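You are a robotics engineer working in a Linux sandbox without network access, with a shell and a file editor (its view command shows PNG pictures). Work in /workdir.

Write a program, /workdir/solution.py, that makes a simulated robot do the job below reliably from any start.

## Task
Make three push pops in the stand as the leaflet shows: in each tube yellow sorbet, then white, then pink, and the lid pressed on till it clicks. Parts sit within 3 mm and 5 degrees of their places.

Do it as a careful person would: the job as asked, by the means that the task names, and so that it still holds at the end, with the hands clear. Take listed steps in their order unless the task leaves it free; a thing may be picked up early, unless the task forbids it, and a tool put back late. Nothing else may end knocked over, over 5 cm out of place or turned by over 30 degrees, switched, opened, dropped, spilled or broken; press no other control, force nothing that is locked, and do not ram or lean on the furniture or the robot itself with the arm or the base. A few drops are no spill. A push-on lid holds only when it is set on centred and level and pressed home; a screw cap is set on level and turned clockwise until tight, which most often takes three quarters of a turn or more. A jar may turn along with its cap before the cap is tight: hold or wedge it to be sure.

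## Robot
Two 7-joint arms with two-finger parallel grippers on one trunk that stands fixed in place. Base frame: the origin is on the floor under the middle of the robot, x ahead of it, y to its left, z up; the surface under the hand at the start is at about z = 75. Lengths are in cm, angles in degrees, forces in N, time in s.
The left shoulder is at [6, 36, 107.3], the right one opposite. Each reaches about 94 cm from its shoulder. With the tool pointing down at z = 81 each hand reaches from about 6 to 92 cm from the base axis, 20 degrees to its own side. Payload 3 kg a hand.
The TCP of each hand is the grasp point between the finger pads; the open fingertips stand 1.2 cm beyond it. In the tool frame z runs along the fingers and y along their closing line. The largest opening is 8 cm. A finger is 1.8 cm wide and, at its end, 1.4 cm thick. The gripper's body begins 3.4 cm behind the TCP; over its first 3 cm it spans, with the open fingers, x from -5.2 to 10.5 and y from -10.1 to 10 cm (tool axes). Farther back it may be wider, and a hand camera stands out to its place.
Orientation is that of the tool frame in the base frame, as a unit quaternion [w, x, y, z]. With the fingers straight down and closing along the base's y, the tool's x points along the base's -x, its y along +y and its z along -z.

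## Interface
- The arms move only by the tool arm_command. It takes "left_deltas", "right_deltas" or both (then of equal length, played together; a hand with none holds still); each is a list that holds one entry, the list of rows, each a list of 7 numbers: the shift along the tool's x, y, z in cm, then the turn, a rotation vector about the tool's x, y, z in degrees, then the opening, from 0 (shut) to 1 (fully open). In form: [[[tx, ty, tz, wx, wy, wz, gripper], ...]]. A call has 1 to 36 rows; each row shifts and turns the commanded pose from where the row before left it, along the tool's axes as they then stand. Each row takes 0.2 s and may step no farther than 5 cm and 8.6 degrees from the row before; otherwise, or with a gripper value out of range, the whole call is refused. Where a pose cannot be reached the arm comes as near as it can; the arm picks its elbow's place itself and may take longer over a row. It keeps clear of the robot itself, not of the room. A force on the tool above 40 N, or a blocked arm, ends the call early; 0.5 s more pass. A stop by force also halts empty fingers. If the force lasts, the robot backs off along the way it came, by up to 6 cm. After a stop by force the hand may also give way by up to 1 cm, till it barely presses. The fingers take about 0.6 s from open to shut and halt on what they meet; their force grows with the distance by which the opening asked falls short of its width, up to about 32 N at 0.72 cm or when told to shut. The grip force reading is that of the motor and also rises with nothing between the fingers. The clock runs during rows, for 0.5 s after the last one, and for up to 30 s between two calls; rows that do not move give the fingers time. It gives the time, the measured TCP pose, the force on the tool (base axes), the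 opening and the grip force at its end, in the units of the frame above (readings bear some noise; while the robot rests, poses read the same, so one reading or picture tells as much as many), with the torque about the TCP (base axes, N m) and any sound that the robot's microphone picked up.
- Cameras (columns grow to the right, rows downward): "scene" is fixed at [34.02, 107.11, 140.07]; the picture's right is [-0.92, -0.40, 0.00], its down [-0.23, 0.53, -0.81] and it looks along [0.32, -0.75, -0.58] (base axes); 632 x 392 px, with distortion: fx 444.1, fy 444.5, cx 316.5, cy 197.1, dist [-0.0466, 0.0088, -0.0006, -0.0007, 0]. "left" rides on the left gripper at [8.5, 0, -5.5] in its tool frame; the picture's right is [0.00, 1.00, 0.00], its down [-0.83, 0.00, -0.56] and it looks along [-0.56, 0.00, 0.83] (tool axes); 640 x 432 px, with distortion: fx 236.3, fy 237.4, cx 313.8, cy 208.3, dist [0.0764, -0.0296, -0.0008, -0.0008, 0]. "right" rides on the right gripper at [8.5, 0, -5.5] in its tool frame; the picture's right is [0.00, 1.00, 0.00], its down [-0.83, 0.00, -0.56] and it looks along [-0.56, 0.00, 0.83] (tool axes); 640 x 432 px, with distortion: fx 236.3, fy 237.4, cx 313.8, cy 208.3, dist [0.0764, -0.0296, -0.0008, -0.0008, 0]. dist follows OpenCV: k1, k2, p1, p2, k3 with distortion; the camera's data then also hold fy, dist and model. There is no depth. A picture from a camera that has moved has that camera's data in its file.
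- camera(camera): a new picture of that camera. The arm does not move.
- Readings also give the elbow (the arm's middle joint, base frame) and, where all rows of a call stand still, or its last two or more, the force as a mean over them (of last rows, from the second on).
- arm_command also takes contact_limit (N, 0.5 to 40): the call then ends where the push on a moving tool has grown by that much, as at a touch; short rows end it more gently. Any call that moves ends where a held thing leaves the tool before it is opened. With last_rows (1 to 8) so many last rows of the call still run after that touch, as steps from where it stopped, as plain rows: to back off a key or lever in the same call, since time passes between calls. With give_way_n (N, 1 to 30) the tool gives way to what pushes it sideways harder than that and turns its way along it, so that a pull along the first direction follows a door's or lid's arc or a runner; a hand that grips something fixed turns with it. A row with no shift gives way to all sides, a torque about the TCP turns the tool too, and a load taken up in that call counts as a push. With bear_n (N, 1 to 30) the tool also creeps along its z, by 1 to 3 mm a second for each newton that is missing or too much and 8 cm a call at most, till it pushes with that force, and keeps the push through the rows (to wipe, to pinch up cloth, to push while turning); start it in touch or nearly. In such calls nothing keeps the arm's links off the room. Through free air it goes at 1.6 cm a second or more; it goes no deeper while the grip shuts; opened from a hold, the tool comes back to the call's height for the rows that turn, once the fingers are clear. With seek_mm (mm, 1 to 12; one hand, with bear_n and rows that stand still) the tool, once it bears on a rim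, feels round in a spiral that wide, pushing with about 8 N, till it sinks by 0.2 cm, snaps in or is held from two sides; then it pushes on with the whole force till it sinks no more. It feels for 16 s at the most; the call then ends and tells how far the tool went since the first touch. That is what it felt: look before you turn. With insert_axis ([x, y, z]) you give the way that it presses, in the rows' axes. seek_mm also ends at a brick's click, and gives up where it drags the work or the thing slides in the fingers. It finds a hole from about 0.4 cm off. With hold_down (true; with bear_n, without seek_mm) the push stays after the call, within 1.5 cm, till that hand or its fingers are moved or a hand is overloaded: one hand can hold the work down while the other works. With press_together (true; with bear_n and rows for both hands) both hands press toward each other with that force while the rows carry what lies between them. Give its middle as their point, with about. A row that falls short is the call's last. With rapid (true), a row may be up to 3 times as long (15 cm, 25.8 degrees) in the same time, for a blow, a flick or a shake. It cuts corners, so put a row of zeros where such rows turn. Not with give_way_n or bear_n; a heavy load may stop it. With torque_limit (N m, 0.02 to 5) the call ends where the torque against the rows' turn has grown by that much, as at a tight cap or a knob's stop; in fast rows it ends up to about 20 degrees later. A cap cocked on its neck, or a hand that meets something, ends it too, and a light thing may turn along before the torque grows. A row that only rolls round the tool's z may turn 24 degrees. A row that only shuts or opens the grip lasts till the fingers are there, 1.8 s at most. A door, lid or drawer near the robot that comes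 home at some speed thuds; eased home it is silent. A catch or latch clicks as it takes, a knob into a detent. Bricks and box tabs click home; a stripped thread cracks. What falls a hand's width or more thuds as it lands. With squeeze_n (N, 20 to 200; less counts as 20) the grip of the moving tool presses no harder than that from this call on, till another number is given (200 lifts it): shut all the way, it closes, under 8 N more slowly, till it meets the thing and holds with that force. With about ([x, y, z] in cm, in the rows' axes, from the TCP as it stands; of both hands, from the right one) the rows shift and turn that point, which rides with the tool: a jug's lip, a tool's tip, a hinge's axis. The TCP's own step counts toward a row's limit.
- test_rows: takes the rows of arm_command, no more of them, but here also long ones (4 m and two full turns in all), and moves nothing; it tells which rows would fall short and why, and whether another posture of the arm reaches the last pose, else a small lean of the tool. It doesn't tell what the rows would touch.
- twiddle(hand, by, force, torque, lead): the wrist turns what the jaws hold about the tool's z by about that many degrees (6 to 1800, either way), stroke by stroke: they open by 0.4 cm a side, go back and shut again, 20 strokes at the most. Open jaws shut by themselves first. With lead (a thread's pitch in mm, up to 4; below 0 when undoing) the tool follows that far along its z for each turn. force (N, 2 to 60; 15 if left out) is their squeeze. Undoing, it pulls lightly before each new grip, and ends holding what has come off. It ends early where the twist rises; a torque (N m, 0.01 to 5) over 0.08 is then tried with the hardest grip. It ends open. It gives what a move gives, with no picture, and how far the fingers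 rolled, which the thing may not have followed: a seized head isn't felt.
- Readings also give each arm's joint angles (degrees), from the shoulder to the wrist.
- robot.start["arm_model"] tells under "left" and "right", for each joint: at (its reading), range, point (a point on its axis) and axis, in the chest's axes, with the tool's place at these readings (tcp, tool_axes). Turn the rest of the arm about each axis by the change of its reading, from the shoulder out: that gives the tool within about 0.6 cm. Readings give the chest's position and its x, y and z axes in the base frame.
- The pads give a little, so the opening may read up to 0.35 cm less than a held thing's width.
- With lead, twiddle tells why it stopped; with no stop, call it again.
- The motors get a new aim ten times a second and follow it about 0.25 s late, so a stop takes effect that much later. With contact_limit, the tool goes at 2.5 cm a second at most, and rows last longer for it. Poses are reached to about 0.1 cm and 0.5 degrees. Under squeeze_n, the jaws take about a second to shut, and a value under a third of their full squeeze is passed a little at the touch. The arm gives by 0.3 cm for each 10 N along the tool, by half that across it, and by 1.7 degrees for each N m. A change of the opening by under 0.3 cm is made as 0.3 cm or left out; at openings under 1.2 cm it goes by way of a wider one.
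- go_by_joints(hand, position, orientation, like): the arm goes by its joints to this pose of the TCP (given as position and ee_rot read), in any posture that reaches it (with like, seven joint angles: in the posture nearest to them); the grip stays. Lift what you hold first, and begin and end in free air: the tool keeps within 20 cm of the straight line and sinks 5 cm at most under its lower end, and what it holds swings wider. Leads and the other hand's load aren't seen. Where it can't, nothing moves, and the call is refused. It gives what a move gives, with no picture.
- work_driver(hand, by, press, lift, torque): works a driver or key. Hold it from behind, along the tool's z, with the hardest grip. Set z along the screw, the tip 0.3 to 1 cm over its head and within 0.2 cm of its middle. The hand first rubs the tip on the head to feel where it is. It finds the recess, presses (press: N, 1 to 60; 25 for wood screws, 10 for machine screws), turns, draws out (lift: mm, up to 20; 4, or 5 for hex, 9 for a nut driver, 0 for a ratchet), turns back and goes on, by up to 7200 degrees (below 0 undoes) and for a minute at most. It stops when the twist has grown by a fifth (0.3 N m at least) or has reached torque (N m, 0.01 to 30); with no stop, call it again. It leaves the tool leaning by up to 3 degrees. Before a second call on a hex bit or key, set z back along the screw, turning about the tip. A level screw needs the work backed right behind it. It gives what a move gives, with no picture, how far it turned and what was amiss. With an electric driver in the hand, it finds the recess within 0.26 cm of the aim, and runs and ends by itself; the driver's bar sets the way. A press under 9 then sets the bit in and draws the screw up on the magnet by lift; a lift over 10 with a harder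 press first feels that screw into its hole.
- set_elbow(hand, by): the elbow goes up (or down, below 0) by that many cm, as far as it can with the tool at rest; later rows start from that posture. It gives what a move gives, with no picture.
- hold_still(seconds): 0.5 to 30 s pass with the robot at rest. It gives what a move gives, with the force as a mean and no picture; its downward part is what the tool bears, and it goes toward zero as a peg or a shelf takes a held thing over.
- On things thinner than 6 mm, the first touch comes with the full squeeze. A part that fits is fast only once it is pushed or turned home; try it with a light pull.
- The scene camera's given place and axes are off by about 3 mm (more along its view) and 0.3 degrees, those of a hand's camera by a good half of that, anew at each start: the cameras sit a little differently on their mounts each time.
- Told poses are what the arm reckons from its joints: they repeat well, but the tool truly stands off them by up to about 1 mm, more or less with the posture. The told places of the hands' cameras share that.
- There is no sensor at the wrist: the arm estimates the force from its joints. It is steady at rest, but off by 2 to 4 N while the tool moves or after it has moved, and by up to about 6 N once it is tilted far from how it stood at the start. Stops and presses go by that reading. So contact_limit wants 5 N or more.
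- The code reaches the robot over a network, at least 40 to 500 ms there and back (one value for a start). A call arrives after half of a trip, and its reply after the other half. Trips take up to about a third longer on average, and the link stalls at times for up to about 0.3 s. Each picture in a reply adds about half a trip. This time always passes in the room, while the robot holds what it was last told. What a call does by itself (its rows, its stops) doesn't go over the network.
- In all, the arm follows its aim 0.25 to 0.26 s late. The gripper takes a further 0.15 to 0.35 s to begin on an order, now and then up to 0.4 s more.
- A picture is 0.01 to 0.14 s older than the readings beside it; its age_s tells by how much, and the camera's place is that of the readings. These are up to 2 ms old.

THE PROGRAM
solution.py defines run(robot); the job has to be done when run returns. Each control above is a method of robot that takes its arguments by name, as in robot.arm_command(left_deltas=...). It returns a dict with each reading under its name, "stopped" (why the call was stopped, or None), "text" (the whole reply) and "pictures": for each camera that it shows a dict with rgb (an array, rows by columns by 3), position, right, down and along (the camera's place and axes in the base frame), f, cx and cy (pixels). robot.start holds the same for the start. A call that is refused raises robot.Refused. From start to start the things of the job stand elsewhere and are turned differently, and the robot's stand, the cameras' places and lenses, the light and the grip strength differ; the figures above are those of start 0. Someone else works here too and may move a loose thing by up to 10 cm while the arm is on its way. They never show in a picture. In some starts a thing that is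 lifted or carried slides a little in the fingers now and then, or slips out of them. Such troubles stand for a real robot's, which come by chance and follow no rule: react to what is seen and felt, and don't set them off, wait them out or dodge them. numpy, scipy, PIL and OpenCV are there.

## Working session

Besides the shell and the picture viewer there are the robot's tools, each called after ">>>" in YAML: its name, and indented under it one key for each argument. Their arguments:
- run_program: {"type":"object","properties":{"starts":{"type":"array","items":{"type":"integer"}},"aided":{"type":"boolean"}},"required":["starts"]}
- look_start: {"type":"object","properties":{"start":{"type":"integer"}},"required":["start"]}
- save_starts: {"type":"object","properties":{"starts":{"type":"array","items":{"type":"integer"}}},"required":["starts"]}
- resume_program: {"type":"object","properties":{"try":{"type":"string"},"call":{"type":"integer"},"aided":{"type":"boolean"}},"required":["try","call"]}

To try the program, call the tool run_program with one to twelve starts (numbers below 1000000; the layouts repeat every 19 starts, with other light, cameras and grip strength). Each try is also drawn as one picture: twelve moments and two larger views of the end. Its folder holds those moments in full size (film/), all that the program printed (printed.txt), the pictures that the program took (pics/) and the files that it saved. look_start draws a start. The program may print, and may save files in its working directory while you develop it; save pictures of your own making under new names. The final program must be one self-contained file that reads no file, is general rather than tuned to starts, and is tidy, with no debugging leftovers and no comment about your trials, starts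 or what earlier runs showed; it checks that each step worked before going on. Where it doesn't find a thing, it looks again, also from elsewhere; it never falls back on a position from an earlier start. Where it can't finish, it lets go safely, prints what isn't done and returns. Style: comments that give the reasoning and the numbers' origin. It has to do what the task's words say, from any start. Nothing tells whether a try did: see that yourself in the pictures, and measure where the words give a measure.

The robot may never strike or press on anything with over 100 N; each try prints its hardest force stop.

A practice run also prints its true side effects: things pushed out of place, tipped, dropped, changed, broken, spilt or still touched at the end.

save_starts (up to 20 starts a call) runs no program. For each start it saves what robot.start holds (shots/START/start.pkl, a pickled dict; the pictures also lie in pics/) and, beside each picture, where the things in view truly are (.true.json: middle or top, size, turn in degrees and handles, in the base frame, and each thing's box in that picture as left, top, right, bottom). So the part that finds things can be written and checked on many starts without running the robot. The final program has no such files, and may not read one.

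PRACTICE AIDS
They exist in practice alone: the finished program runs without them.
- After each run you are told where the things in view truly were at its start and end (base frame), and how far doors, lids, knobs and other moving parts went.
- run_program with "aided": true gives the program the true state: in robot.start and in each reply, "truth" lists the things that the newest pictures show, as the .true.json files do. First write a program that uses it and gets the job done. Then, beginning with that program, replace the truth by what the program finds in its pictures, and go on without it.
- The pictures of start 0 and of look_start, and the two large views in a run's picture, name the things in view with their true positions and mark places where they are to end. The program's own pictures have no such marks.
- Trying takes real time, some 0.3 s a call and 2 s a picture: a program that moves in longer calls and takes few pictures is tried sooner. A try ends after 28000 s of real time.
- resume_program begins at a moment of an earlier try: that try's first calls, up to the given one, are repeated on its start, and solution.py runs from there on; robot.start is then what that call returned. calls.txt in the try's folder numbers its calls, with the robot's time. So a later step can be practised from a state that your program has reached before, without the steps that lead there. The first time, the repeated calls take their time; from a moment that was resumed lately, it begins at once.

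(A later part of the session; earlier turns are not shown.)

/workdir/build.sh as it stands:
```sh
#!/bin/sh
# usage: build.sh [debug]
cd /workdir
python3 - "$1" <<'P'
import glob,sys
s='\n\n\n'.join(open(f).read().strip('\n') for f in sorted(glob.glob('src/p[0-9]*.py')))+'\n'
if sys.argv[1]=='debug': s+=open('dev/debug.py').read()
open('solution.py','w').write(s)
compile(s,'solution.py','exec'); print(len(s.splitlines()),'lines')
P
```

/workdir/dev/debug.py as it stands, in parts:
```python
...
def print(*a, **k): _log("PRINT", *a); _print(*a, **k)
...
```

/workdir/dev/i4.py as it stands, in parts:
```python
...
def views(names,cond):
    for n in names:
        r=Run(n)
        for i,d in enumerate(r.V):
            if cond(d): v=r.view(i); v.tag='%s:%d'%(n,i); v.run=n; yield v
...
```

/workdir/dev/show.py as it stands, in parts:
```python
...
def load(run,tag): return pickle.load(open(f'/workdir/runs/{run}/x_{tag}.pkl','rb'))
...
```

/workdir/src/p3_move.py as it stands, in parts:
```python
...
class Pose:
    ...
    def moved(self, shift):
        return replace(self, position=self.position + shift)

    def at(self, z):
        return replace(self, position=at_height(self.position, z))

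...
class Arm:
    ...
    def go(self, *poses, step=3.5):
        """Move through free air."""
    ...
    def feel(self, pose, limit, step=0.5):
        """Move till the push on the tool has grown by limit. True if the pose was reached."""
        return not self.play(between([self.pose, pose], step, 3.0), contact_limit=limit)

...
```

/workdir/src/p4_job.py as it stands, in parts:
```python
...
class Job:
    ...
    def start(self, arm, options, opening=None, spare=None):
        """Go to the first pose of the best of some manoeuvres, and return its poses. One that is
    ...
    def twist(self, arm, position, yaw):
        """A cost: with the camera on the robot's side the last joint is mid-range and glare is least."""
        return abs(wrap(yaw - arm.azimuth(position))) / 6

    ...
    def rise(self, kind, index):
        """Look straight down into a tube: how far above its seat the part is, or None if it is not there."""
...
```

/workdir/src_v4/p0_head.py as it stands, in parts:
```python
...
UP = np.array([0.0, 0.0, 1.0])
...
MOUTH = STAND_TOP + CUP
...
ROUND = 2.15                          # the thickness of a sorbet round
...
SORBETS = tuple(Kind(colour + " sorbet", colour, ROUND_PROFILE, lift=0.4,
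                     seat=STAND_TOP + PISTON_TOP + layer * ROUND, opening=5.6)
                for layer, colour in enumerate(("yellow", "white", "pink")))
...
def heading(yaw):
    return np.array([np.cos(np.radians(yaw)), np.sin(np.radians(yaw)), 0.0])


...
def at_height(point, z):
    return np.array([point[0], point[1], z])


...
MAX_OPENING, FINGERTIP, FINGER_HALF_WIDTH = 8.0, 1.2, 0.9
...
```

```bash
cd /workdir; sed -n 1,250p src/p4_job.py
```

```text
# ---------------------------------------------------------------------------------------------
# The job
# ---------------------------------------------------------------------------------------------
YAWS = np.arange(-180, 180, 15)
HOVER = 7.0                           # from this far above a grasp the camera sees a part all round
TUBE_LEAN = -48.0                     # a lying tube is taken like this, so that upright the lean is 42
TUBE_HOLD = CUP - 1.8                 # and this far up its cup, so that the hand clears the other tubes
# Sorbet dents from about 7 N on. A round is 4.1 to 4.2 cm wide, and jaws that aim at 4 cm press it
# with 1 to 4 N. The second aim is for a round that the first holds with less.
SOFT_GRIPS = 3.99, 3.89
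ATTEMPTS = 7


def upright_lean(load):
    return bearing([-load.axis[2], -load.axis[0]])


def level_pose(load, origin, yaw, tilt=0.0):
    """The pose that puts a load's origin at a place, its axis upright or tilted ahead by tilt."""
    roll = 0.0 if tilt else np.degrees(np.arctan(-load.axis[1] / load.axis[2]))
    lean = upright_lean(load) - tilt
    return Pose(origin - attitude(yaw, lean, roll) @ load.origin, yaw, lean, roll)


def laying_pose(load, spot, yaw):
    """The pose that lays a load on the table: a tube on its side, a disc flat. A disc that has swung
    too far for the wrist is set on its edge, so little tilted that it tips flat."""
    if load.kind is TUBE:
        return level_pose(load, at_height(spot, TABLE + TUBE_RADIUS), yaw, 90.0)
    tilt = upright_lean(load) - np.clip(upright_lean(load), -38, 30)
    return level_pose(load, at_height(spot, TABLE + load.kind.radius * heading(abs(tilt))[1]), yaw, tilt)


def grasp_pose(part, yaw, lean, roll=0.0):
    """The pose that brings the pads' middle, 0.5 cm beyond the TCP, onto a part's axis."""
    if part.kind is TUBE:
        yaw += wrap(bearing(part.axis) - yaw)
        return Pose(part.origin + 0.5 * CUP * part.axis - 0.5 * attitude(yaw, lean, roll)[:, 2], yaw, lean, roll)
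    # A round is taken by its upper half, so that its lower centimetre is in the tube before the
    # fingertips meet the rim. A lid is taken as low as the table allows.
    tips = part.origin[2] + (0.3 if part.kind is LID else 0.95)
    return Pose(at_height(part.origin - 0.5 * attitude(yaw, lean)[:, 2], tips + fingertip_drop(lean)), yaw, lean)


class Job:
    def __init__(self, robot):
        self.left, self.right = Arm(robot, "left"), Arm(robot, "right")
        self.troubles = Mishap, robot.Refused
        self.room = Room()
        self.surveys = 0
        self.clicked = set()          # the places whose lids were heard to click
        self.begun = self.left.pose   # where the latest manoeuvre began,
        self.failed = []              # and those that went wrong in the present step

    # ----- getting about

    def start(self, arm, options, opening=None, spare=None):
        """Go to the first pose of the best of some manoeuvres, and return its poses. One that is
        like a failed one costs more, so that a new attempt comes and looks from elsewhere."""
        options = [(cost + 25 * sum(map(poses[0].likeness, self.failed)), poses) for cost, poses in options]
        way, poses = self.room.choose(arm, options, opening or arm.opening, spare)
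        arm.go(*way)
        self.begun = poses[0]
        return poses

    def twist(self, arm, position, yaw):
        """A cost: with the camera on the robot's side the last joint is mid-range and glare is least."""
        return abs(wrap(yaw - arm.azimuth(position))) / 6

    def park(self, arm):
        """Go high up before the shoulder. Work near the shoulder swings the elbow out for good, and
        this is the place to undo that."""
        self.start(arm, [(0, [Pose(arm.shoulder + [42, 0, 0], 0.0)])])
        if arm.elbow_out() and not arm.load:
            arm.straighten()

    # ----- looking

    def look(self, arm):
        """A picture with the load left out."""
        view = arm.look()
        if arm.load:
            arm.carried(arm.pose).hide_in(view)
        return view

    def survey(self):
        """Look over all the table that the left hand reaches, each time from somewhere else."""
        arm, room = self.left, self.room
        if arm.elbow_out():
            self.park(arm)
        dx, dy, yaw = ((0, 0, 0), (4, -9, -20), (-4, 9, 20))[self.surveys % 3]
        self.surveys += 1
        views = []
        for x, y in ((42, 30), (62, 30), (62, -2), (62, -34), (42, -34), (42, -2)):
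            place = at_height(arm.shoulder + [x + dx, y + dy, 0], TABLE + 31)
            with suppress(Mishap):    # the other views overlap enough to do without one
                self.start(arm, [(inward, [Pose(place - inward * heading(arm.azimuth(place)), yaw, -10.0)])
                                 for inward in (0, 4, 8, 12)])
            views.append(self.look(arm))
        middle = at_height(arm.shoulder + [52, 0, 0], TABLE)
        stand = find_stand(views, middle, room.fills(), room.stand)
        if not stand:
            raise Mishap("the stand is not in sight")
        if not room.stand and apart(stand.hole(0), arm.shoulder) > apart(stand.hole(2), arm.shoulder):
            stand.yaw += 180          # near its shoulder the arm has the fewest attitudes, so that end comes first
        room.stand = stand
        room.leaflet = room.leaflet or find_leaflet(views, stand.centre)
        if not arm.mount.any():
            self.calibrate(arm)
        for view in views:
            view.remount(arm.mount)
        plan = Plan(middle, 60, TABLE, 0.5)
        room.bare = plan, bare_table(views, plan)
        room.loose = []
        for kind in KINDS:
            found = [part for view in views for part in find_parts(room.screen(view), kind, view.eye + [8, 0, 0], 32)]
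            room.loose += distinct(found)[:3 - sum(kind in pop for pop in room.pops)]

    def calibrate(self, arm):
        """The camera sits some 2 mm off its told place. Views of the empty stand from three sides
        only agree once that is corrected."""
        stand, views = self.room.stand, []
        for twist in (0, -65, 65):
            yaw = arm.azimuth(stand.centre) + twist
            self.start(arm, [(0, [Pose(stand.centre + 14 * UP, yaw)])])
            views.append(arm.look())

        def model(numbers, view):
            view.remount(numbers[3:])
            return stand_outline(at_height(numbers, STAND_TOP), numbers[2], self.room.fills(), view.eye)

        start = np.r_[stand.centre[:2], stand.yaw, np.zeros(6)]
        numbers, support = fit(views, model, start, start, (1, 1, 2) + (0.2,) * 6, (6, 4, 3, 2, 1.5, 1.5))
        if support < 0.7:
            raise Mishap("the stand is not where it was")
        arm.mount, self.room.stand = numbers[3:], Stand(at_height(numbers, STAND_TOP), numbers[2])

    def sight(self, arm, part):
        """Measure a loose part again from near by."""
        view = arm.look()
        found = measure_part(self.room.screen(view, np.linalg.norm(part.origin - view.eye)), part, 1.2)
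        if not found:
            raise Mishap(f"the {part.kind.name} is not where it was")
        part.origin, part.axis = found.origin, found.axis

    def sight_load(self, arm):
        """Measure how the load sits in the fingers, and return the picture."""
        view = arm.look()
        kind, load = arm.load.kind, measure_held(view, arm.grasp, arm.read("gripper_width"))
        # Shut jaws tell whether a tube or a lid is there. The light grip on a round tells less.
        core = turned_points(((0.5, 1.2), (ROUND - 0.5, 1.2)), load.origin, load.axis) @ view.tool_axes.T + view.tcp
        if kind in SORBETS and load.support > 0.55 and view.share(kind.colour, core) > 0.8:
            arm.load = load
        elif not arm.holds(kind):
            arm.load = None
            raise Mishap(f"the {kind.name} has slipped out of the fingers")
        elif kind in SORBETS:
            raise Mishap(f"the {kind.name} sits badly in the fingers")
        else:
            arm.load = load
        return view

    def sight_stand(self, arm):
        """Measure the load and the stand in one picture, so that the camera's errors shift both alike."""
        view = self.sight_load(arm)
        arm.carried(arm.pose).hide_in(view)
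        stand = measure_stand(view, self.room.stand, self.room.fills())
        if stand.support < 0.45:
            raise Mishap("the stand is not where it was")
        self.room.stand = stand

    # ----- taking and setting down

    def grasps(self, arm, part):
        """The ways to come down on a part. Leaning the hand adds reach and gets it past the stand."""
        if part.kind is TUBE:
            options = [(abs(lean) + 4 * abs(roll), grasp_pose(part, 0.0, lean, roll))
                       for lean in (0, 10, 20, -10, -20, -30) for roll in (0, 8, -8, 14, -14)]
        else:
            options = [(abs(lean) + self.twist(arm, part.origin, yaw), grasp_pose(part, yaw, lean))
                       for yaw in YAWS for lean in (0, 10, 20, 25, 30, -10, -15, -20, -30, -38)]
            if self.failed:           # in a tight spot it helps to take a disc a little off its middle
                options += [(cost + 60, grasp.moved(aside)) for cost, grasp in options for aside in 0.5 * spokes(UP, 6)]
        return [(cost, [grasp.moved(HOVER * UP), grasp]) for cost, grasp in options]

    def take(self, arm, part):
        kind = part.kind
        arm.set_opening(kind.opening)
        _, grasp = self.start(arm, self.grasps(arm, part), spare=part.origin)
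        aside = grasp.position - grasp_pose(part, *grasp.angles).position
        # Look from above and once more just over it, since someone may move it meanwhile.
        for height in (kind.radius + 1.5 if kind is TUBE else 2.5, 0.0):
            self.sight(arm, part)
            grasp = grasp_pose(part, *grasp.angles).moved(aside)
            if apart(grasp.position, arm.pose.position) > 0.2:
                arm.go(grasp.at(arm.pose.position[2]), step=2.0)
            if not arm.feel(grasp.moved(height * UP), 6):
                raise Mishap(f"the fingers met something on the way to the {kind.name}")
        self.close_on(arm, part)
        self.room.loose.remove(part)
        arm.go(grasp.moved(HOVER * UP), step=1.5)
        self.sight_load(arm)

    def close_on(self, arm, part):
        kind = part.kind
        for width in SOFT_GRIPS if kind in SORBETS else [0.0]:
            arm.close_to(width)
            if arm.holds(kind) and arm.read("grip_force") > 1.0:
                arm.grasp = arm.load = arm.grasped(part)
                arm.load.origin[1] = arm.load.axis[1] = 0.0  # the jaws centre and align it
                return
            arm.set_opening(kind.opening)  # they only make steps of 0.3 cm or more
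        raise Mishap(f"the fingers did not close on the {kind.name}")

    def let_go(self, arm):
        part, arm.load = arm.carried(arm.pose), None
        arm.set_opening(part.kind.opening)
        return part

    def layings(self, arm):
        """The places on bare table, with 5 cm to spare, where the load could be laid: (spot, pose)."""
        plan, radii = self.room.bare
        spots = plan.points[::6, ::6][radii[::6, ::6] > 5.0]
        for spot in spots[self.room.distance(spots + UP) > 5.0]:
            for yaw in arm.azimuth(spot) + np.arange(-90, 91, 30):
                ends = spot + np.outer([-STICK, CUP], heading(yaw))
                if arm.load.kind is not TUBE or self.room.bare_radius(ends).min() > 5.0:
                    yield spot, laying_pose(arm.load, spot, yaw)

    def lay(self, arm, pose):
        """Bring the load down till the table bears it, and let go."""
        arm.go(pose.moved(1.2 * UP), step=2.0)
        arm.feel(pose.moved(-0.1 * UP), 5, step=0.3)
        return self.let_go(arm)

    def set_down(self, arm):
        """Leave the load on bare table, where the left hand reaches it with ease."""
        options = [(abs(apart(spot, self.left.shoulder) - 55) + self.twist(arm, spot, pose.yaw)
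                    + apart(spot, arm.pose.position) / 3, [pose.moved(HOVER * UP), pose])
                   for spot, pose in self.layings(arm)]
        hover, pose = self.start(arm, options, arm.load.kind.opening)
        part = self.lay(arm, pose)
        self.room.loose.append(part)
        arm.go(hover)
        return part

    def fetch(self, kind):
        """Get a part of this kind into the left hand. The right brings one that is out of its reach."""
        arm = self.left
        if not any(part.kind is kind for part in self.room.loose):
```

```bash
cd /workdir; sed -n 251,490p src/p4_job.py; cat dev/debug.py
```

```text
            self.survey()
        parts = sorted((part for part in self.room.loose if part.kind is kind),
                       key=lambda part: (sum(apart(part.origin, pose.position) < 4.5 for pose in self.failed),
                                         apart(part.origin, arm.shoulder)))
        if not parts:
            raise Mishap(f"no {kind.name} is in sight")
        if arm.elbow_out():
            self.park(arm)
        for part in parts:
            with suppress(Mishap):
                self.room.choose(arm, self.grasps(arm, part), kind.opening, part.origin)
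                break
        else:
            part = min(parts, key=lambda part: part.origin[1])
            if part.origin[1] > 15:   # farther over, the right arm would come under the left
                raise Mishap(f"the {kind.name} is out of reach")
            self.park(arm)
            self.take(self.right, part)
            part = self.set_down(self.right)
            self.park(self.right)
        self.take(arm, part)
        if kind is TUBE:
            self.regrasp_tube(arm)

    def regrasp_tube(self, arm):
        """To stand a tube up, the hand has to hold it aslant from the mouth's side, and the rack is
        too far out for that. So lay it on bare table nearer in and swing the hand round it. The jaws
        stay just beside it, so that it cannot roll off."""
        options = []
        for spot, laid in self.layings(arm):
            aslant = Pose(spot + TUBE_HOLD * heading(laid.yaw) + (TUBE_RADIUS + 0.05) * UP, laid.yaw, TUBE_LEAN)
            options.append((apart(spot, arm.pose.position) + self.twist(arm, spot, laid.yaw),
                            [laid.moved(HOVER * UP), laid, aslant, aslant.moved(12 * UP)]))
        *_, aslant, lifted = self.start(arm, options, TUBE.opening)
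        axis = heading(aslant.yaw)
        tube = Part(TUBE, at_height(aslant.position - TUBE_HOLD * axis, TABLE + TUBE_RADIUS), axis)
        self.sight_load(arm)
        self.lay(arm, laying_pose(arm.load, tube.origin, aslant.yaw))
        arm.go(aslant)
        self.close_on(arm, tube)
        arm.go(lifted, step=2.0)
        self.sight_load(arm)

    # ----- putting in

    def line_up(self, arm, index, height):
        """The pose, at the hand's present yaw, that holds the load upright this high over a hole."""
        return level_pose(arm.load, at_height(self.room.stand.hole(index), height), arm.pose.yaw)

    def come_over(self, arm, index, high, low):
        """Bring the load high over a hole, from a side that also allows it to go low, and look at the
        stand. Seen from across the stand, the neighbouring tubes hide nothing."""
        hole, stand_yaw = self.room.stand.hole(index), self.room.stand.yaw
        options = []
        for yaw in stand_yaw + YAWS:
            over, down = (level_pose(arm.load, at_height(hole, z), yaw) for z in (high, low))
            # At the lean of an upright tube the camera would look past the stand.
            looking = replace(over, lean=10.0) if arm.load.kind is TUBE else over
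            options.append((abs(wrap(2 * (yaw - stand_yaw) - 180)) / 6 + self.twist(arm, hole, yaw),
                            [looking, over, down]))
        self.start(arm, options, arm.load.kind.opening, spare=hole)
        self.sight_stand(arm)

    def put_tube(self, arm, index):
        tip_in = STAND_TOP + STICK    # the tube's height when its tip is level with the plate
        high = MOUTH + STICK + 1.5
        self.come_over(arm, index, high, STAND_TOP - 0.4)
        arm.go(self.line_up(arm, index, high))
        if not arm.feel(self.line_up(arm, index, tip_in + 1.0), 8):
            raise Mishap("the stick met something above the stand")
        # The stick's point finds the hole from 3 mm off. Where the picture errs by more, try round about.
        for nudge in (0.0, *(0.25 * spokes(UP, 6)[[0, 2, 4, 1, 3, 5]])):
            hole = measure_hole(self.sight_load(arm), self.room.stand.hole(index))
            if hole is None:
                raise Mishap("the hole is not where it was")
            self.room.stand.centre += hole - self.room.stand.hole(index)
            arm.go(self.line_up(arm, index, tip_in + 0.4).moved(nudge), step=0.5)
            for limit in (6, 8, 8):   # once the tip is in, a stop may be mere rubbing
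                arm.feel(self.line_up(arm, index, STAND_TOP - 0.4).moved(nudge), limit)
                height = arm.carried(arm.pose).origin[2]
                if height < STAND_TOP + 0.5:
                    return
                if height > tip_in - 0.3:
                    break
            arm.go(self.line_up(arm, index, tip_in + 1.0).moved(nudge), step=1.5)
        raise Mishap("the stick missed its hole")

    def come_to_mouth(self, arm, index):
        self.come_over(arm, index, MOUTH + 3.5, MOUTH - 1.1)
        arm.go(self.line_up(arm, index, MOUTH + 0.6), step=1.5)
        self.sight_stand(arm)
        arm.go(self.line_up(arm, index, MOUTH + 0.3), step=0.5)

    def put_round(self, arm, index):
        self.come_to_mouth(arm, index)
        # The fingers do not fit into the tube: they stop 1 mm over the rim, and the round slides down.
        arm.feel(arm.pose.at(MOUTH + 0.1 + fingertip_drop(arm.pose.lean)), 5, step=0.3)
        # The grip is so light that a round which meets the rim just swings or rides up in it.
        self.sight_load(arm)
        part = arm.carried(arm.pose)
        if part.origin[2] > MOUTH - 0.3 or part.axis[2] < np.cos(np.radians(10)):
            raise Mishap("the round did not go into the mouth")

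    def put_lid(self, arm, index):
        self.come_to_mouth(arm, index)
        self.press(arm, index, self.line_up(arm, index, LID.seat))
        if index not in self.clicked:
            self.sight_load(arm)
            if arm.carried(arm.pose).origin[2] > MOUTH - 0.3:
                raise Mishap("the lid did not go over the rim")

    def press(self, arm, index, home):
        """A lid clicks at about 20 N. Under 28 N the arm gives by up to 1.6 cm, so the aim lies deeper."""
        arm.feel(home.moved(-2.0 * UP), 28, step=0.12)
        if "snap" in str(arm.reading.get("heard")):
            self.clicked.add(index)
        arm.go(arm.pose.at(arm.measured()[0][2] + 0.1), step=0.3)

    def press_again(self, arm, index):
        """Press with the shut fingertips on the middle of a lid that lies on its tube."""
        home = at_height(self.room.stand.hole(index), LID.seat + LID.height + FINGERTIP)
        arm.set_opening(0.0)
        options = [(self.twist(arm, home, yaw), [Pose(home + 3 * UP, yaw), Pose(home, yaw)]) for yaw in YAWS]
        over, home = self.start(arm, options, spare=home)
        self.press(arm, index, home)
        arm.go(over)
        arm.set_opening(LID.opening)

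    def tip_flat(self, arm, kind, index):
        """A round can wedge aslant on its way down. One finger fits into the tube, with its outer
        edge on the axis. It stops 0.5 cm short of squashing the round, which by then falls flat."""
        middle = at_height(self.room.stand.hole(index), kind.seat + ROUND + 0.5 + FINGERTIP)
        poses = [Pose(middle + (arm.opening / 2 + 1.4) * heading(yaw + side), yaw) for yaw in YAWS for side in (90, -90)]
        over, down = self.start(arm, [(self.twist(arm, middle, pose.yaw), [pose.at(MOUTH + 3.5), pose])
                                      for pose in poses], spare=middle)
        if arm.feel(down.moved(1.5 * UP), 6):
            arm.feel(down, 6, step=0.12)
        arm.go(arm.pose.at(over.position[2]), step=1.0)

    def put(self, arm, index):
        kind = arm.load.kind
        (self.put_tube if kind is TUBE else self.put_lid if kind is LID else self.put_round)(arm, index)
        self.room.pops[index].append(kind)
        self.let_go(arm)
        arm.go(arm.pose.moved(5 * UP), step=2.0)

    def rise(self, kind, index):
        """Look straight down into a tube: how far above its seat the part is, or None if it is not there."""
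        arm, hole = self.left, self.room.stand.hole(index)
        self.start(arm, [(abs(yaw - arm.pose.yaw), [Pose(at_height(hole + 6 * heading(yaw), MOUTH + 8), yaw)])
                         for yaw in arm.pose.yaw + YAWS])
        rise = measure_seated(arm.look(), kind, hole)
        self.room.pops[index] = list(KINDS[:KINDS.index(kind) + (rise is not None)])
        return rise

    def in_place(self, kind, index):
        rise = self.rise(kind, index)
        if kind is LID and rise is not None and rise < 1.5 and index not in self.clicked:
            self.press_again(self.left, index)
            rise = self.rise(kind, index)
        if kind in SORBETS and rise is not None and rise > 0.5:
            self.tip_flat(self.left, kind, index)
            rise = self.rise(kind, index)
        if rise is not None and rise > 0.5:  # heights are measured to about 0.3 cm
            raise Mishap("it is not all the way down")
        return rise is not None

    # ----- the whole job

    def withdraw(self, arm):
        """Straight up, as far as the arm can, is the one way that is free wherever it has stopped."""
        with suppress(Mishap):
            arm.go(arm.pose.above(min(arm.pose.position[2] + HOVER, MOUTH + 8)), step=1.5)

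    def take_stock(self, keep):
        """Get the hands clear and look at everything anew. A load that is not of the kind to keep is
        laid down, so that the next attempt begins with a fresh grasp."""
        arm = self.left
        for each in (self.right, arm):
            self.withdraw(each)
            if each.load:
                with suppress(Mishap):
                    self.sight_load(each)
        if self.right.load:
            self.set_down(self.right)
        self.park(self.right)
        self.survey()
        if arm.load and arm.load.kind is not keep:
            self.set_down(arm)

    def add(self, kind, index):
        """Put one part in its place; after a mishap, take stock and try again. True if it is there."""
        arm = self.left
        for attempt in range(ATTEMPTS):
            try:
                if attempt or arm.load or self.right.load or not self.room.loose:
                    self.take_stock(keep=kind if attempt % 2 else None)
                if attempt and not arm.load and self.in_place(kind, index):
                    return True
                if not arm.load:
                    self.fetch(kind)
                self.put(arm, index)
                if self.in_place(kind, index):
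                    return True
                raise Mishap("it is not in its place")
            except self.troubles as trouble:
                self.failed.append(self.begun)
                print(f"{kind.name} for place {index + 1}, attempt {attempt + 1}: {trouble}")
        return False

    def make_pops(self):
        """Follow the leaflet step by step. A pop that cannot be continued is left as it is."""
        going = [0, 1, 2]
        for kind in KINDS:
            self.failed = []
            for index in list(going):
                if not self.add(kind, index):
                    going.remove(index)
                    print(f"Not done: pop {index + 1} lacks its {kind.name} and what follows.")

    def clear_hands(self):
        for arm in (self.right, self.left):
            with suppress(*self.troubles):
                self.withdraw(arm)
                if arm.load:
                    self.set_down(arm)
            with suppress(*self.troubles):
                self.park(arm)


def run(robot):
    job = Job(robot)
    job.make_pops()
    job.clear_hands()


# ------------------------------- development only -------------------------------
import pickle as _pk, sys as _sys, time as _time
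np.set_printoptions(precision=2, suppress=True, linewidth=200)
_LOG = open("log.txt", "w"); _VIEWS = []; _ST = {}
_print = print
def _log(*a): _print("%6.1f" % _ST.get("t", 0), *a, file=_LOG, flush=True)
def print(*a, **k): _log("PRINT", *a); _print(*a, **k)
def _who(n=3):
    f = _sys._getframe(2); out = []
    while f and len(out) < n:
        if not f.f_code.co_name.startswith(("_", "<")): out.append(f.f_code.co_name)
        f = f.f_back
    return "<".join(out)
_KEY = {"tube": "pop tube", "yellow sorbet": "passion", "white sorbet": "coconut", "pink sorbet": "raspberry", "lid": "lid"}
def _truth_err(part):
    T = [t for t in _ST.get("truth") or [] if _KEY[part.kind.name] in t["name"]]
    if not T: return ""
    c = part.origin + part.axis * (part.kind.profile[0][0] + part.kind.height) / 2
    t = min(T, key=lambda t: np.linalg.norm(t["centre"] - c))
    return "err %s tilt %s" % (c - t["centre"], t["tilt"])
_look0 = Arm.look
def _look(self):
    self.reading = self.robot.hold_still(seconds=0.5); _off = self.measured()[0] - self.pose.position; self.take_bearings()
    r = self.robot.camera(camera=self.side); _ST["truth"] = r.get("truth")
    v = View(r["pictures"][self.side], *self.measured(), self.read("gripper_width"), self.mount)
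    room = _ST["job"].room
    _VIEWS.append(dict(pic={k: x for k, x in v.picture.items() if k != "rgb"}, tcp=v.tcp, axes=v.tool_axes, opening=self.read("gripper_width"), mount=self.mount.copy(),
                       who=_who(), truth=r.get("truth"), side=self.side, t=_ST.get("t"), pops=[[k.name for k in p] for p in room.pops],
                       stand=room.stand and (room.stand.centre, room.stand.yaw), load=self.load and (self.load.kind.name, self.load.origin, self.load.axis), grasp=self.load and (self.grasp.origin, self.grasp.axis), force=self.read('grip_force')))
    _pk.dump(_VIEWS, open("views.pkl", "wb"))
    _log("LOOK", len(_VIEWS) - 1, _who(), v.tcp, "yaw %.0f lean %.0f" % (self.pose.yaw, self.pose.lean), "off", _off, "j", *np.round(self.read("joint angles")).astype(int)); _ST["view"] = v
    return v
Arm.look = _look
_play0 = Arm.play
def _play(self, way, **o):
    r = _play0(self, way, **o); _ST["t"] = self.reading["time"]
    if r or o or len(way) == 1 or self.reading.get("heard"):
        _log("  play", _who(), len(way), self.read("position"), "F", self.read("ft_force"), "w", self.read("gripper_width"), self.read("grip_force"), (r or "")[:60], self.reading.get("heard") or "")
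    return r
Arm.play = _play
_can0 = Arm.can
def _can(self, poses):
    r = _can0(self, poses)
    if not r:
        way = between([self.pose, *poses], 30, 30)
        t = self.robot.test_rows(**self.rows(way))["text"] if len(way) <= 36 else "too long"
        _log("  cannot", _who(4), poses[-1].position, poses[-1].angles, len(way), t[t.find("short"):][:170], self.read("joint angles"))
    return r
Arm.can = _can
_mh0 = measure_held
def measure_held(view, load, w):
    r = _mh0(view, load, w); _log("   held", r.kind.name, r.origin, "ax %.1f" % bearing([-r.axis[2], -r.axis[0]]), "d", r.origin - load.origin, "s %.2f" % r.support, _truth_err(r.moved(view.tcp, view.tool_axes))); return r
_ms0 = measure_stand
def measure_stand(view, stand, filled):
    r = _ms0(view, stand, filled); T = [t for t in _ST.get("truth") or [] if "stand" in t["name"]]
    _log("   stand", r.centre[:2], "%.1f s %.2f" % (r.yaw, r.support), T and ("err", (r.centre - T[0]["centre"])[:2])); return r
_mo0 = measure_hole
def measure_hole(view, centre):
    r = _mo0(view, centre); T = [t for t in _ST.get("truth") or [] if "stand" in t["name"]]
    _log("   hole", r, r is not None and ("d", (r - centre)[:2], T and min(((r - T[0]["centre"] - k * HOLE_PITCH * heading(T[0]["yaw"]))[:2] for k in (-1, 0, 1)), key=np.linalg.norm))); return r
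_se0 = measure_seated
def measure_seated(view, kind, hole):
    r = _se0(view, kind, hole); _log("   seated", kind.name, r and round(r, 2), _truth_err(Part(kind, at_height(hole, kind.seat), UP))); return r
_str0 = Arm.straighten
def _str(self):
    j = self.read("joint angles"); _str0(self); _ST["t"] = self.reading["time"]; _log("  straighten", j, "->", self.read("joint angles"), self.read("position"), self.reading["stopped"])
Arm.straighten = _str
_sight0 = Job.sight
def _sight(self, arm, part):
    o = part.origin.copy(); _sight0(self, arm, part); _log("   sight", part.kind.name, part.origin, "d", part.origin - o, "s %.2f" % part.support, _truth_err(part))
Job.sight = _sight
_survey0 = Job.survey
def _survey(self):
    _survey0(self); _log("SURVEY", self.room.stand, self.room.leaflet, "mount", self.left.mount)
    for p in self.room.loose: _log("    ", p.kind.name, p.origin, "s %.2f" % p.support)
    _pk.dump(self.room.bare[1], open("bare%d.pkl" % self.surveys, "wb"))
Job.survey = _survey
_add0 = Job.add
def _add(self, kind, index):
    _log("=== ADD", kind.name, index); return _add0(self, kind, index)
Job.add = _add
_init0 = Job.__init__
def _init(self, robot):
    _init0(self, robot); _ST["job"] = self
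Job.__init__ = _init
_run0 = run
def run(robot):
    try: _run0(robot)
    except Exception:
        import traceback; print(traceback.format_exc()[-900:])
    print("cpu %.0f pics %d" % (_time.process_time(), len(_VIEWS)))
```

```bash
cd /workdir/dev; cat resume.py; cat ../runs/028_start68/log.txt | cut -c1-200; grep -h "cannot" ../runs/027_*/log.txt | head -3 | cut -c1-260; python3 resume.py 027_start71 39 'print(job.in_place(SORBETS[0], 0))'
```

```text
"""resume.py RUN LOOK 'code': solution.py = debug build + a run() that restores the Job's state as at that look; prints the call number"""
import sys,pickle,os,re,numpy as np
run,i,code=sys.argv[1],int(sys.argv[2]),sys.argv[3]
os.system('/workdir/build.sh debug'); d=pickle.load(open(f'/workdir/runs/{run}/views.pkl','rb'))[i]; n=int(run.split('start')[1])%19
st=pickle.load(open(f'/workdir/shots/{n}/start.pkl','rb')); L=pickle.load(open('/workdir/dev/leaf.pkl','rb'))[n]
keep={k:st[k] for k in('arm_model','chest position','chest axes')}
def plain(x): return {k:plain(v) for k,v in x.items()} if isinstance(x,dict) else np.asarray(x).tolist()
open('/workdir/solution.py','a').write(f'''

def run(robot):
    robot.start.update({plain(keep)})
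    job = Job(robot); K = {{k.name: k for k in KINDS}}; room = job.room; arm = job.left
    arm.rest, job.right.rest = {plain(st['left_joint angles'])}, {plain(st['right_joint angles'])}
    arm.mount = np.array({plain(d['mount'])}); arm.opening = {round(d['opening'],1)}
    room.stand = Stand(np.array({plain(d['stand'][0])}), {d['stand'][1]}); room.leaflet = Leaflet(np.array({plain(L[0])}), {L[1]})
    room.pops = [[K[n] for n in p] for p in {d['pops']}]
    plan = Plan([58, 36], 60, TABLE, .5); room.bare = plan, np.zeros(plan.points.shape[:2])
    {code}
''')
C=[l.split() for l in open(f'/workdir/runs/{run}/calls.txt')]; k=[j for j,c in enumerate(C) if c[-1]=='camera'][i]; print(C[k-2:k+1])
 317.9   play go<start<rise 1 [54.42, 25.25, 98.15] F [-1.0, 1.1, 0.0] w 5.59 0.1  
 317.9 LOOK 0 rise<in_place<run [54.41 25.26 98.14] yaw -14 lean 0 off [-0.01 -0.05 -0.06] j 55 -3 -42 135 -2 46 0
 317.9    seated yellow sorbet 1.18 err [ 0.1  -0.14 -0.83] tilt 26
 325.1   play feel<tip_flat<in_place 11 [52.22, 24.68, 88.71] F [-1.4, -0.1, 1.3] w 5.59 0.1  
 328.3   play feel<tip_flat<in_place 13 [52.23, 24.7, 87.15] F [-0.8, -0.3, 1.0] w 5.59 0.0  
 331.6 LOOK 1 rise<in_place<run [51.57 31.91 98.26] yaw 60 lean 0 off [-0.03 -0.05  0.06] j 50 -11 -44 142 -11 47 73
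 331.6    seated yellow sorbet -0.31 err [ 0.   -0.14 -0.03] tilt 0
 331.6 PRINT True
1672 lines
[['191', '282.9', 's', 'arm_command'], ['192', '284.1', 's', 'hold_still'], ['193', '284.3', 's', 'camera']]
```

```bash
cd /workdir; grep -n "LOOK 39" -B6 -A6 runs/027_start71/log.txt | cut -c1-220; cat runs/027_*/log.txt | grep -c cannot;  cat runs/025_*/log.txt | grep cannot | head -3 | cut -c1-250; sed -n 188,196p runs/027_start71/calls.txt
```

```text
130- 273.5    stand [52.43 32.27] 24.8 s 0.82 ('err', array([ 0.03, -0.03]))
131- 276.0   play go<come_to_mouth<put_round 1 [45.56, 29.0, 92.66] F [-1.0, 1.5, 0.9] w 4.05 3.2  
132- 277.5   play feel<put_round<put 4 [45.59, 29.0, 91.5] F [-0.6, 1.5, 0.6] w 4.05 3.0  
133- 277.5 LOOK 38 sight_load<put_round<put [45.6  29.   91.48] yaw -65 lean 0 off [ 0.01 -0.05 -0.03] j 33 -9 -24 155 -6 33 -51
134- 277.5    held yellow sorbet [0.01 0.05 2.12] ax 0.2 d [-0.03  0.05 -0.  ] s 0.85 err [ 0.04 -0.08  0.04] tilt 0
135- 280.3   play set_opening<let_go<put 1 [45.6, 29.0, 91.49] F [-0.3, 1.4, 0.7] w 5.56 0.0  
136: 282.9 LOOK 39 rise<in_place<add [48.13 23.66 98.19] yaw -65 lean 0 off [ 0.01  0.   -0.01] j 35 -12 -19 146 -5 46 -46
137- 282.9    seated yellow sorbet 1.4 err [ 0.13 -0.08 -0.92] tilt 26
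138- 282.9 PRINT yellow sorbet for place 1, attempt 1: it is not all the way down
139- 285.3   play go<withdraw<take_stock 1 [48.21, 23.7, 98.27] F [0.3, 0.7, -1.4] w 5.56 0.0  
140- 288.3 LOOK 40 look<survey<take_stock [ 51.94  57.05 106.12] yaw -20 lean -10 off [-0.05  0.05  0.12] j 12 -3 -34 122 -9 68 -38
141- 292.7 LOOK 41 look<survey<take_stock [ 71.95  57.06 106.08] yaw -20 lean -10 off [-0.04  0.06  0.08] j 5 36 -31 71 12 84 -44
142- 297.9 LOOK 42 look<survey<take_stock [ 71.98  24.99 105.82] yaw -20 lean -10 off [-0.01 -0.01 -0.18] j 28 31 -24 77 10 84 -16
0
188 280.3 s arm_command
189 281.6 s arm_command
190 281.8 s test_rows
191 282.9 s arm_command
192 284.1 s hold_still
193 284.3 s camera
194 285.3 s arm_command
195 285.6 s test_rows
196 288.3 s arm_command
```

>>> resume_program:
  try: "027_start71"
  call: 192
  aided: true

```text
start 71: the program crashed; ended at 300 s after 13 calls; force stops 0; side effects: none; picture: runs/029_start71/film.png
truly, at the start (base frame, cm): push pop stand middle [52.4, 32.3, 78.9], turned 25.0 degrees; push pop tube middle [55.5, 68.5, 78.0], turned -86.0 degrees; passion fruit sorbet round middle [47.6, 4.9, 76.5], turned -82.0 degrees; coconut sorbet round middle [54.6, 5.9, 76.5], turned -82.0 degrees; raspberry sorbet round middle [61.5, 6.9, 76.5], turned -82.0 degrees; push pop tube middle [56.0, 61.3, 78.0], turned -86.0 degrees; passion fruit sorbet round middle [48.6, -2.0, 76.5], turned -82.0 degrees; coconut sorbet round middle [55.5, -1.0, 76.5], turned -82.0 degrees; raspberry sorbet round middle [62.5, 0.0, 76.5], turned -82.0 degrees; push pop tube middle [56.4, 54.1, 78.0], turned -86.0 degrees; passion fruit sorbet round middle [49.6, -8.9, 76.5], turned -82.0 degrees; coconut sorbet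 round middle [56.5, -8.0, 76.5], turned -82.0 degrees; raspberry sorbet round middle [63.5, -7.0, 76.5], turned -82.0 degrees; push pop lid middle [70.2, 45.6, 75.7], turned -91.0 degrees; push pop lid middle [75.7, 34.9, 75.7], turned -132.0 degrees; push pop lid middle [75.2, 24.3, 75.7], turned 120.0 degrees
truly, at the end (base frame, cm): push pop stand middle [52.4, 32.3, 78.9], turned 25.0 degrees; push pop tube middle [59.1, 35.3, 83.1], turned -159.0 degrees; passion fruit sorbet round middle [45.5, 29.2, 85.3], turned -111.0 degrees; coconut sorbet round middle [54.6, 5.9, 76.5], turned -82.0 degrees; raspberry sorbet round middle [61.5, 6.9, 76.5], turned -82.0 degrees; push pop tube middle [52.4, 32.2, 83.1], turned -158.0 degrees; passion fruit sorbet round middle [48.6, -2.0, 76.5], turned -82.0 degrees; coconut sorbet round middle [55.5, -1.0, 76.5], turned -82.0 degrees; raspberry sorbet round middle [62.5, 0.0, 76.5], turned -82.0 degrees; push pop tube middle [45.5, 29.2, 83.1], turned -157.0 degrees; passion fruit sorbet round middle [49.6, -8.9, 76.5], turned -82.0 degrees; coconut sorbet round middle [56.5, -8.0, 76.5], turned -82.0 degrees; raspberry sorbet round middle [63.5, -7.0, 76.5], turned -82.0 degrees; push pop lid middle [70.2, 45.6, 75.7], turned -91.0 degrees; push pop lid middle [75.7, 34.9, 75.7], turned -132.0 degrees; push pop lid middle [75.2, 24.3, 75.7], turned 120.0 degrees
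Traceback (most recent call last):
  File "solution.py", line 1683, in run
    print(job.in_place(SORBETS[0], 0))
          ~~~~~~~~~~~~^^^^^^^^^^^^^^^
  File "solution.py", line 1510, in in_place
    raise Mishap("it is not all the way down")
<run_path>.Mishap: it is not all the way down
```

```bash
cd /workdir; cat runs/029_start71/log.txt | cut -c1-220; ls runs/029_start71/pics; cat dev/rv.py
```

```text
 285.2   play go<start<rise 1 [48.18, 23.69, 98.24] F [-0.1, 0.8, -1.1] w 5.56 0.0  
 285.2 LOOK 0 rise<in_place<run [48.17 23.69 98.24] yaw -65 lean -0 off [0.04 0.03 0.04] j 35 -12 -19 146 -6 46 -45
 285.2    seated yellow sorbet 1.42 err [ 0.13 -0.08 -0.92] tilt 26
 292.8   play feel<tip_flat<in_place 11 [45.65, 24.89, 88.68] F [-0.9, 0.4, -0.9] w 5.56 0.1  
 294.9   play feel<tip_flat<in_place 13 [45.63, 24.92, 88.21] F [0.6, 0.8, -0.5] w 5.56 0.1 stopped in row 7 (left hand): the force on the tool changed  
 298.3 LOOK 1 rise<in_place<run [51.58 29.11 98.22] yaw 0 lean 0 off [-0.05 -0.01  0.02] j 23 -8 -15 142 -3 46 11
 298.3    seated yellow sorbet 1.17 err [ 0.13 -0.08 -0.92] tilt 24
229_left.json
229_left.png
239_left.json
239_left.png
from vlib import *
from PIL import Image
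class Run:
    def __init__(s,name):
        s.dir='/workdir/runs/'+name; s.V=pickle.load(open(s.dir+'/views.pkl','rb'))
        s.files=[f for f in sorted(glob.glob(s.dir+'/pics/*.png'),key=lambda f:int(f.split('/')[-1].split('_')[0])) if not f.split('/')[-1].startswith('000_')]
    def view(s,i):
        d=s.V[i]; pic=dict(d['pic'],rgb=np.array(Image.open(s.files[i]).convert('RGB')))
        v=View(pic,d['tcp'],d['axes'],d['opening'],d['mount']); v.d=d; v.truth=d['truth']
        K={k.name:k for k in KINDS}; v.load=d['load'] and Part(K[d['load'][0]],*d['load'][1:]); v.stand=d['stand'] and Stand(*d['stand']); rm=Room(); rm.pops=[[K[n] for n in p] for p in d['pops']]; v.filled=rm.fills()
        return v
if __name__=='__main__':
    ims=[]
    for a in sys.argv[1:]:
        if '_start' in a: r=Run(a); continue
        v=r.view(int(a)); o=[]
        if v.load: o.append(v.load.moved(v.tcp,v.tool_axes).outline(v.eye))
        if v.stand: o.append(stand_outline(v.stand.centre,v.stand.yaw,v.filled,v.eye))
        ims.append(draw(v,o,1,None,a+' '+v.d['who'][:24]))
    sheet(ims,'a',cols=min(3,len(ims)) if len(ims)!=4 else 2)
```

```bash
cd /workdir; python3 - <<'P'
from PIL import Image
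ims=[Image.open(f'runs/029_start71/pics/{n}_left.png') for n in (229,239)]
import pickle
V=pickle.load(open('runs/029_start71/views.pkl','rb'))
for v in V:
    for t in v['truth']:
        if 'passion' in t['name'] or 'tube' in t['name']: print(t)
W=Image.new('RGB',(1200,600))
for i,im in enumerate(ims): W.paste(im.crop((220,0,420,200)).resize((600,600),Image.LANCZOS),(600*i,0))
W.save('view/a.png')
P
```

```text
{'name': 'push pop tube', 'centre': [59.1, 35.3, 83.1], 'size': [4.8, 4.8, 14.2], 'yaw': -159.0, 'tilt': 0, 'foot_top_z': [76.0, 90.2]}
{'name': 'passion fruit sorbet round', 'centre': [45.5, 29.2, 85.3], 'size': [4.2, 4.2, 2.2], 'yaw': -111.0, 'tilt': 26, 'foot_top_z': [83.1, 87.6]}
{'name': 'push pop tube', 'centre': [52.4, 32.2, 83.1], 'size': [4.8, 4.8, 14.2], 'yaw': -158.0, 'tilt': 0, 'foot_top_z': [76.0, 90.2]}
{'name': 'passion fruit sorbet round', 'centre': [48.6, -2.0, 76.5], 'size': [4.2, 4.2, 2.2], 'yaw': -82.0, 'tilt': 0, 'foot_top_z': [75.4, 77.5]}
{'name': 'push pop tube', 'centre': [45.5, 29.2, 83.1], 'size': [4.8, 4.8, 14.2], 'yaw': -157.0, 'tilt': 0, 'foot_top_z': [76.0, 90.2]}
{'name': 'passion fruit sorbet round', 'centre': [49.6, -8.9, 76.5], 'size': [4.2, 4.2, 2.2], 'yaw': -82.0, 'tilt': 0, 'foot_top_z': [75.4, 77.5]}
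{'name': 'push pop tube', 'centre': [59.1, 35.3, 83.1], 'size': [4.8, 4.8, 14.2], 'yaw': -159.0, 'tilt': 0, 'foot_top_z': [76.0, 90.2]}
{'name': 'passion fruit sorbet round', 'centre': [45.5, 29.2, 85.3], 'size': [4.2, 4.2, 2.2], 'yaw': -111.0, 'tilt': 24, 'foot_top_z': [83.1, 87.4]}
{'name': 'push pop tube', 'centre': [52.4, 32.2, 83.1], 'size': [4.8, 4.8, 14.2], 'yaw': -158.0, 'tilt': 0, 'foot_top_z': [76.0, 90.2]}
{'name': 'passion fruit sorbet round', 'centre': [48.6, -2.0, 76.5], 'size': [4.2, 4.2, 2.2], 'yaw': -82.0, 'tilt': 0, 'foot_top_z': [75.4, 77.5]}
{'name': 'push pop tube', 'centre': [45.5, 29.2, 83.1], 'size': [4.8, 4.8, 14.2], 'yaw': -157.0, 'tilt': 0, 'foot_top_z': [76.0, 90.2]}
{'name': 'passion fruit sorbet round', 'centre': [49.6, -8.9, 76.5], 'size': [4.2, 4.2, 2.2], 'yaw': -82.0, 'tilt': 0, 'foot_top_z': [75.4, 77.5]}
```

View /workdir/view/a.png

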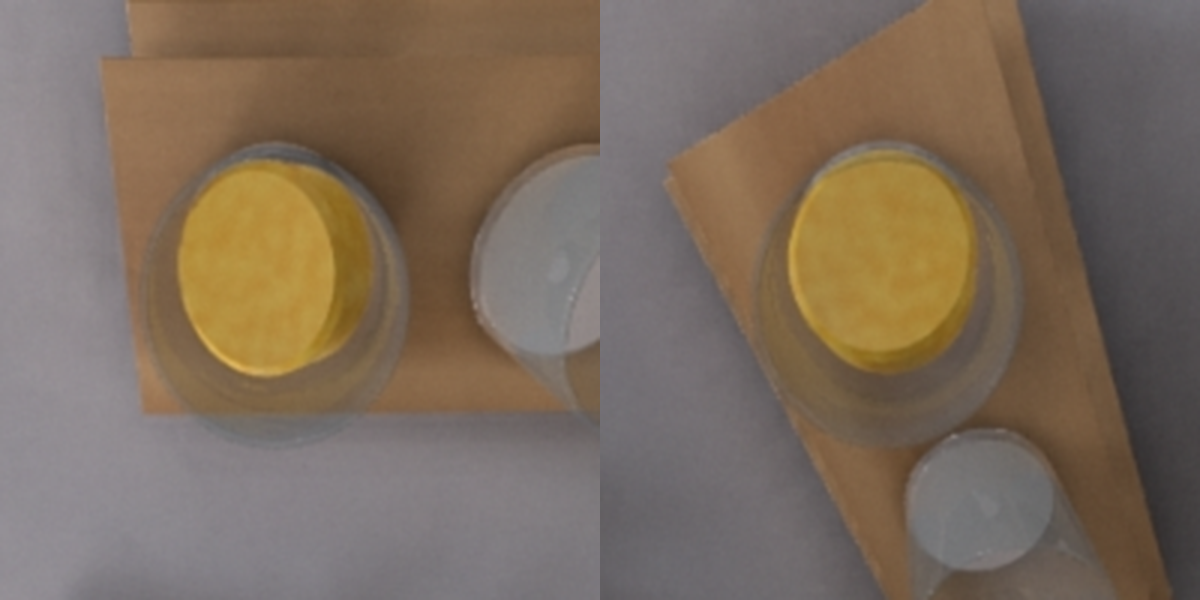

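```bash
cd /workdir/dev; cat > /tmp/exp1.txt <<'E'
hole = room.stand.hole(0)
    for k in range(4):
        middle = at_height(hole, SORBETS[0].seat + ROUND + 0.5 + FINGERTIP)
        pose = Pose(middle + (arm.opening / 2 + 1.6) * heading(25), -65.0)
        over, down = job.start(arm, [(0, [pose.at(MOUTH + 3.5), pose])], spare=middle)
        if arm.feel(down.moved(1.9 * UP), 6):
            arm.feel(down, 6, step=0.12)
        arm.go(arm.pose.at(over.position[2]), step=1.0)
        r = job.rise(SORBETS[0], 0)
        if r < 0.5: break
E
python3 resume.py 027_start71 39 "$(cat /tmp/exp1.txt)"; grep -rhi "dent" ../runs/*/printed.txt | sort | uniq -c | head; ls ../runs/027_start71
```

```text
1672 lines
[['191', '282.9', 's', 'arm_command'], ['192', '284.1', 's', 'hold_still'], ['193', '284.3', 's', 'camera']]
bare1.pkl
bare2.pkl
bare3.pkl
bare4.pkl
bare5.pkl
bare6.pkl
bare7.pkl
bare8.pkl
calls.txt
film
film.png
log.txt
pics
printed.txt
solution.py
views.pkl
```

>>> resume_program:
  try: "027_start71"
  call: 192
  aided: true

```text
start 71: the program crashed; ended at 284 s after 0 calls; force stops 0; side effects: none; picture: runs/030_start71/film.png
truly, at the start (base frame, cm): push pop stand middle [52.4, 32.3, 78.9], turned 25.0 degrees; push pop tube middle [55.5, 68.5, 78.0], turned -86.0 degrees; passion fruit sorbet round middle [47.6, 4.9, 76.5], turned -82.0 degrees; coconut sorbet round middle [54.6, 5.9, 76.5], turned -82.0 degrees; raspberry sorbet round middle [61.5, 6.9, 76.5], turned -82.0 degrees; push pop tube middle [56.0, 61.3, 78.0], turned -86.0 degrees; passion fruit sorbet round middle [48.6, -2.0, 76.5], turned -82.0 degrees; coconut sorbet round middle [55.5, -1.0, 76.5], turned -82.0 degrees; raspberry sorbet round middle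 [62.5, 0.0, 76.5], turned -82.0 degrees; push pop tube middle [56.4, 54.1, 78.0], turned -86.0 degrees; passion fruit sorbet round middle [49.6, -8.9, 76.5], turned -82.0 degrees; coconut sorbet round middle [56.5, -8.0, 76.5], turned -82.0 degrees; raspberry sorbet round middle [63.5, -7.0, 76.5], turned -82.0 degrees; push pop lid middle [70.2, 45.6, 75.7], turned -91.0 degrees; push pop lid middle [75.7, 34.9, 75.7], turned -132.0 degrees; push pop lid middle [75.2, 24.3, 75.7], turned 120.0 degrees
truly, at the end (base frame, cm): push pop stand middle [52.4, 32.3, 78.9], turned 25.0 degrees; push pop tube middle [59.1, 35.3, 83.1], turned -159.0 degrees; passion fruit sorbet round middle [45.5, 29.2, 85.3], turned -111.0 degrees; coconut sorbet round middle [54.6, 5.9, 76.5], turned -82.0 degrees; raspberry sorbet round middle [61.5, 6.9, 76.5], turned -82.0 degrees; push pop tube middle [52.4, 32.2, 83.1], turned -158.0 degrees; passion fruit sorbet round middle [48.6, -2.0, 76.5], turned -82.0 degrees; coconut sorbet round middle [55.5, -1.0, 76.5], turned -82.0 degrees; raspberry sorbet round middle [62.5, 0.0, 76.5], turned -82.0 degrees; push pop tube middle [45.5, 29.2, 83.1], turned -157.0 degrees; passion fruit sorbet round middle [49.6, -8.9, 76.5], turned -82.0 degrees; coconut sorbet round middle [56.5, -8.0, 76.5], turned -82.0 degrees; raspberry sorbet round middle [63.5, -7.0, 76.5], turned -82.0 degrees; push pop lid middle [70.2, 45.6, 75.7], turned -91.0 degrees; push pop lid middle [75.7, 34.9, 75.7], turned -132.0 degrees; push pop lid middle [75.2, 24.3, 75.7], turned 120.0 degrees
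Traceback (most recent call last):
  File "solution.py", line 1687, in run
    over, down = job.start(arm, [(0, [pose.at(MOUTH + 3.5), pose])], spare=middle)
                 ~~~~~~~~~^^^^^^^^^^^^^^^^^^^^^^^^^^^^^^^^^^^^^^^^^^^^^^^^^^^^^^^^
  File "solution.py", line 1156, in start
    way, poses = self.room.choose(arm, options, opening or arm.opening, spare)
                 ~~~~~~~~~~~~~~~~^^^^^^^^^^^^^^^^^^^^^^^^^^^^^^^^^^^^^^^^^^^^^
  File "solution.py", line 1093, in choose
    raise Mishap(f"the {arm.side} arm has no clear way")
<run_path>.Mishap: the left arm has no clear way
```

```bash
cd /workdir; cat runs/030_start71/log.txt | cut -c1-220
```

```text
(no output)
```

```bash
cd /workdir/dev; cat > /tmp/exp1.txt <<'E'
hole = room.stand.hole(0)
    for k in range(4):
        middle = at_height(hole, SORBETS[0].seat + ROUND + 0.5 + FINGERTIP)
        poses = [(abs(off), Pose(middle + (arm.opening / 2 + 1.5) * heading(25 + off), 25 + off + side)) for off in (-60, -45, -30, 30, 45, 60) for side in (90, -90)]
        over, down = job.start(arm, [(c / 5 + job.twist(arm, middle, pose.yaw), [pose.at(MOUTH + 3.5), pose]) for c, pose in poses], spare=middle)
        if arm.feel(down.moved(1.9 * UP), 6):
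            arm.feel(down, 6, step=0.12)
        arm.go(arm.pose.at(over.position[2]), step=1.0)
        r = job.rise(SORBETS[0], 0)
        if r < 0.5: break
E
python3 resume.py 027_start71 39 "$(cat /tmp/exp1.txt)"
```

```text
1672 lines
[['191', '282.9', 's', 'arm_command'], ['192', '284.1', 's', 'hold_still'], ['193', '284.3', 's', 'camera']]
```

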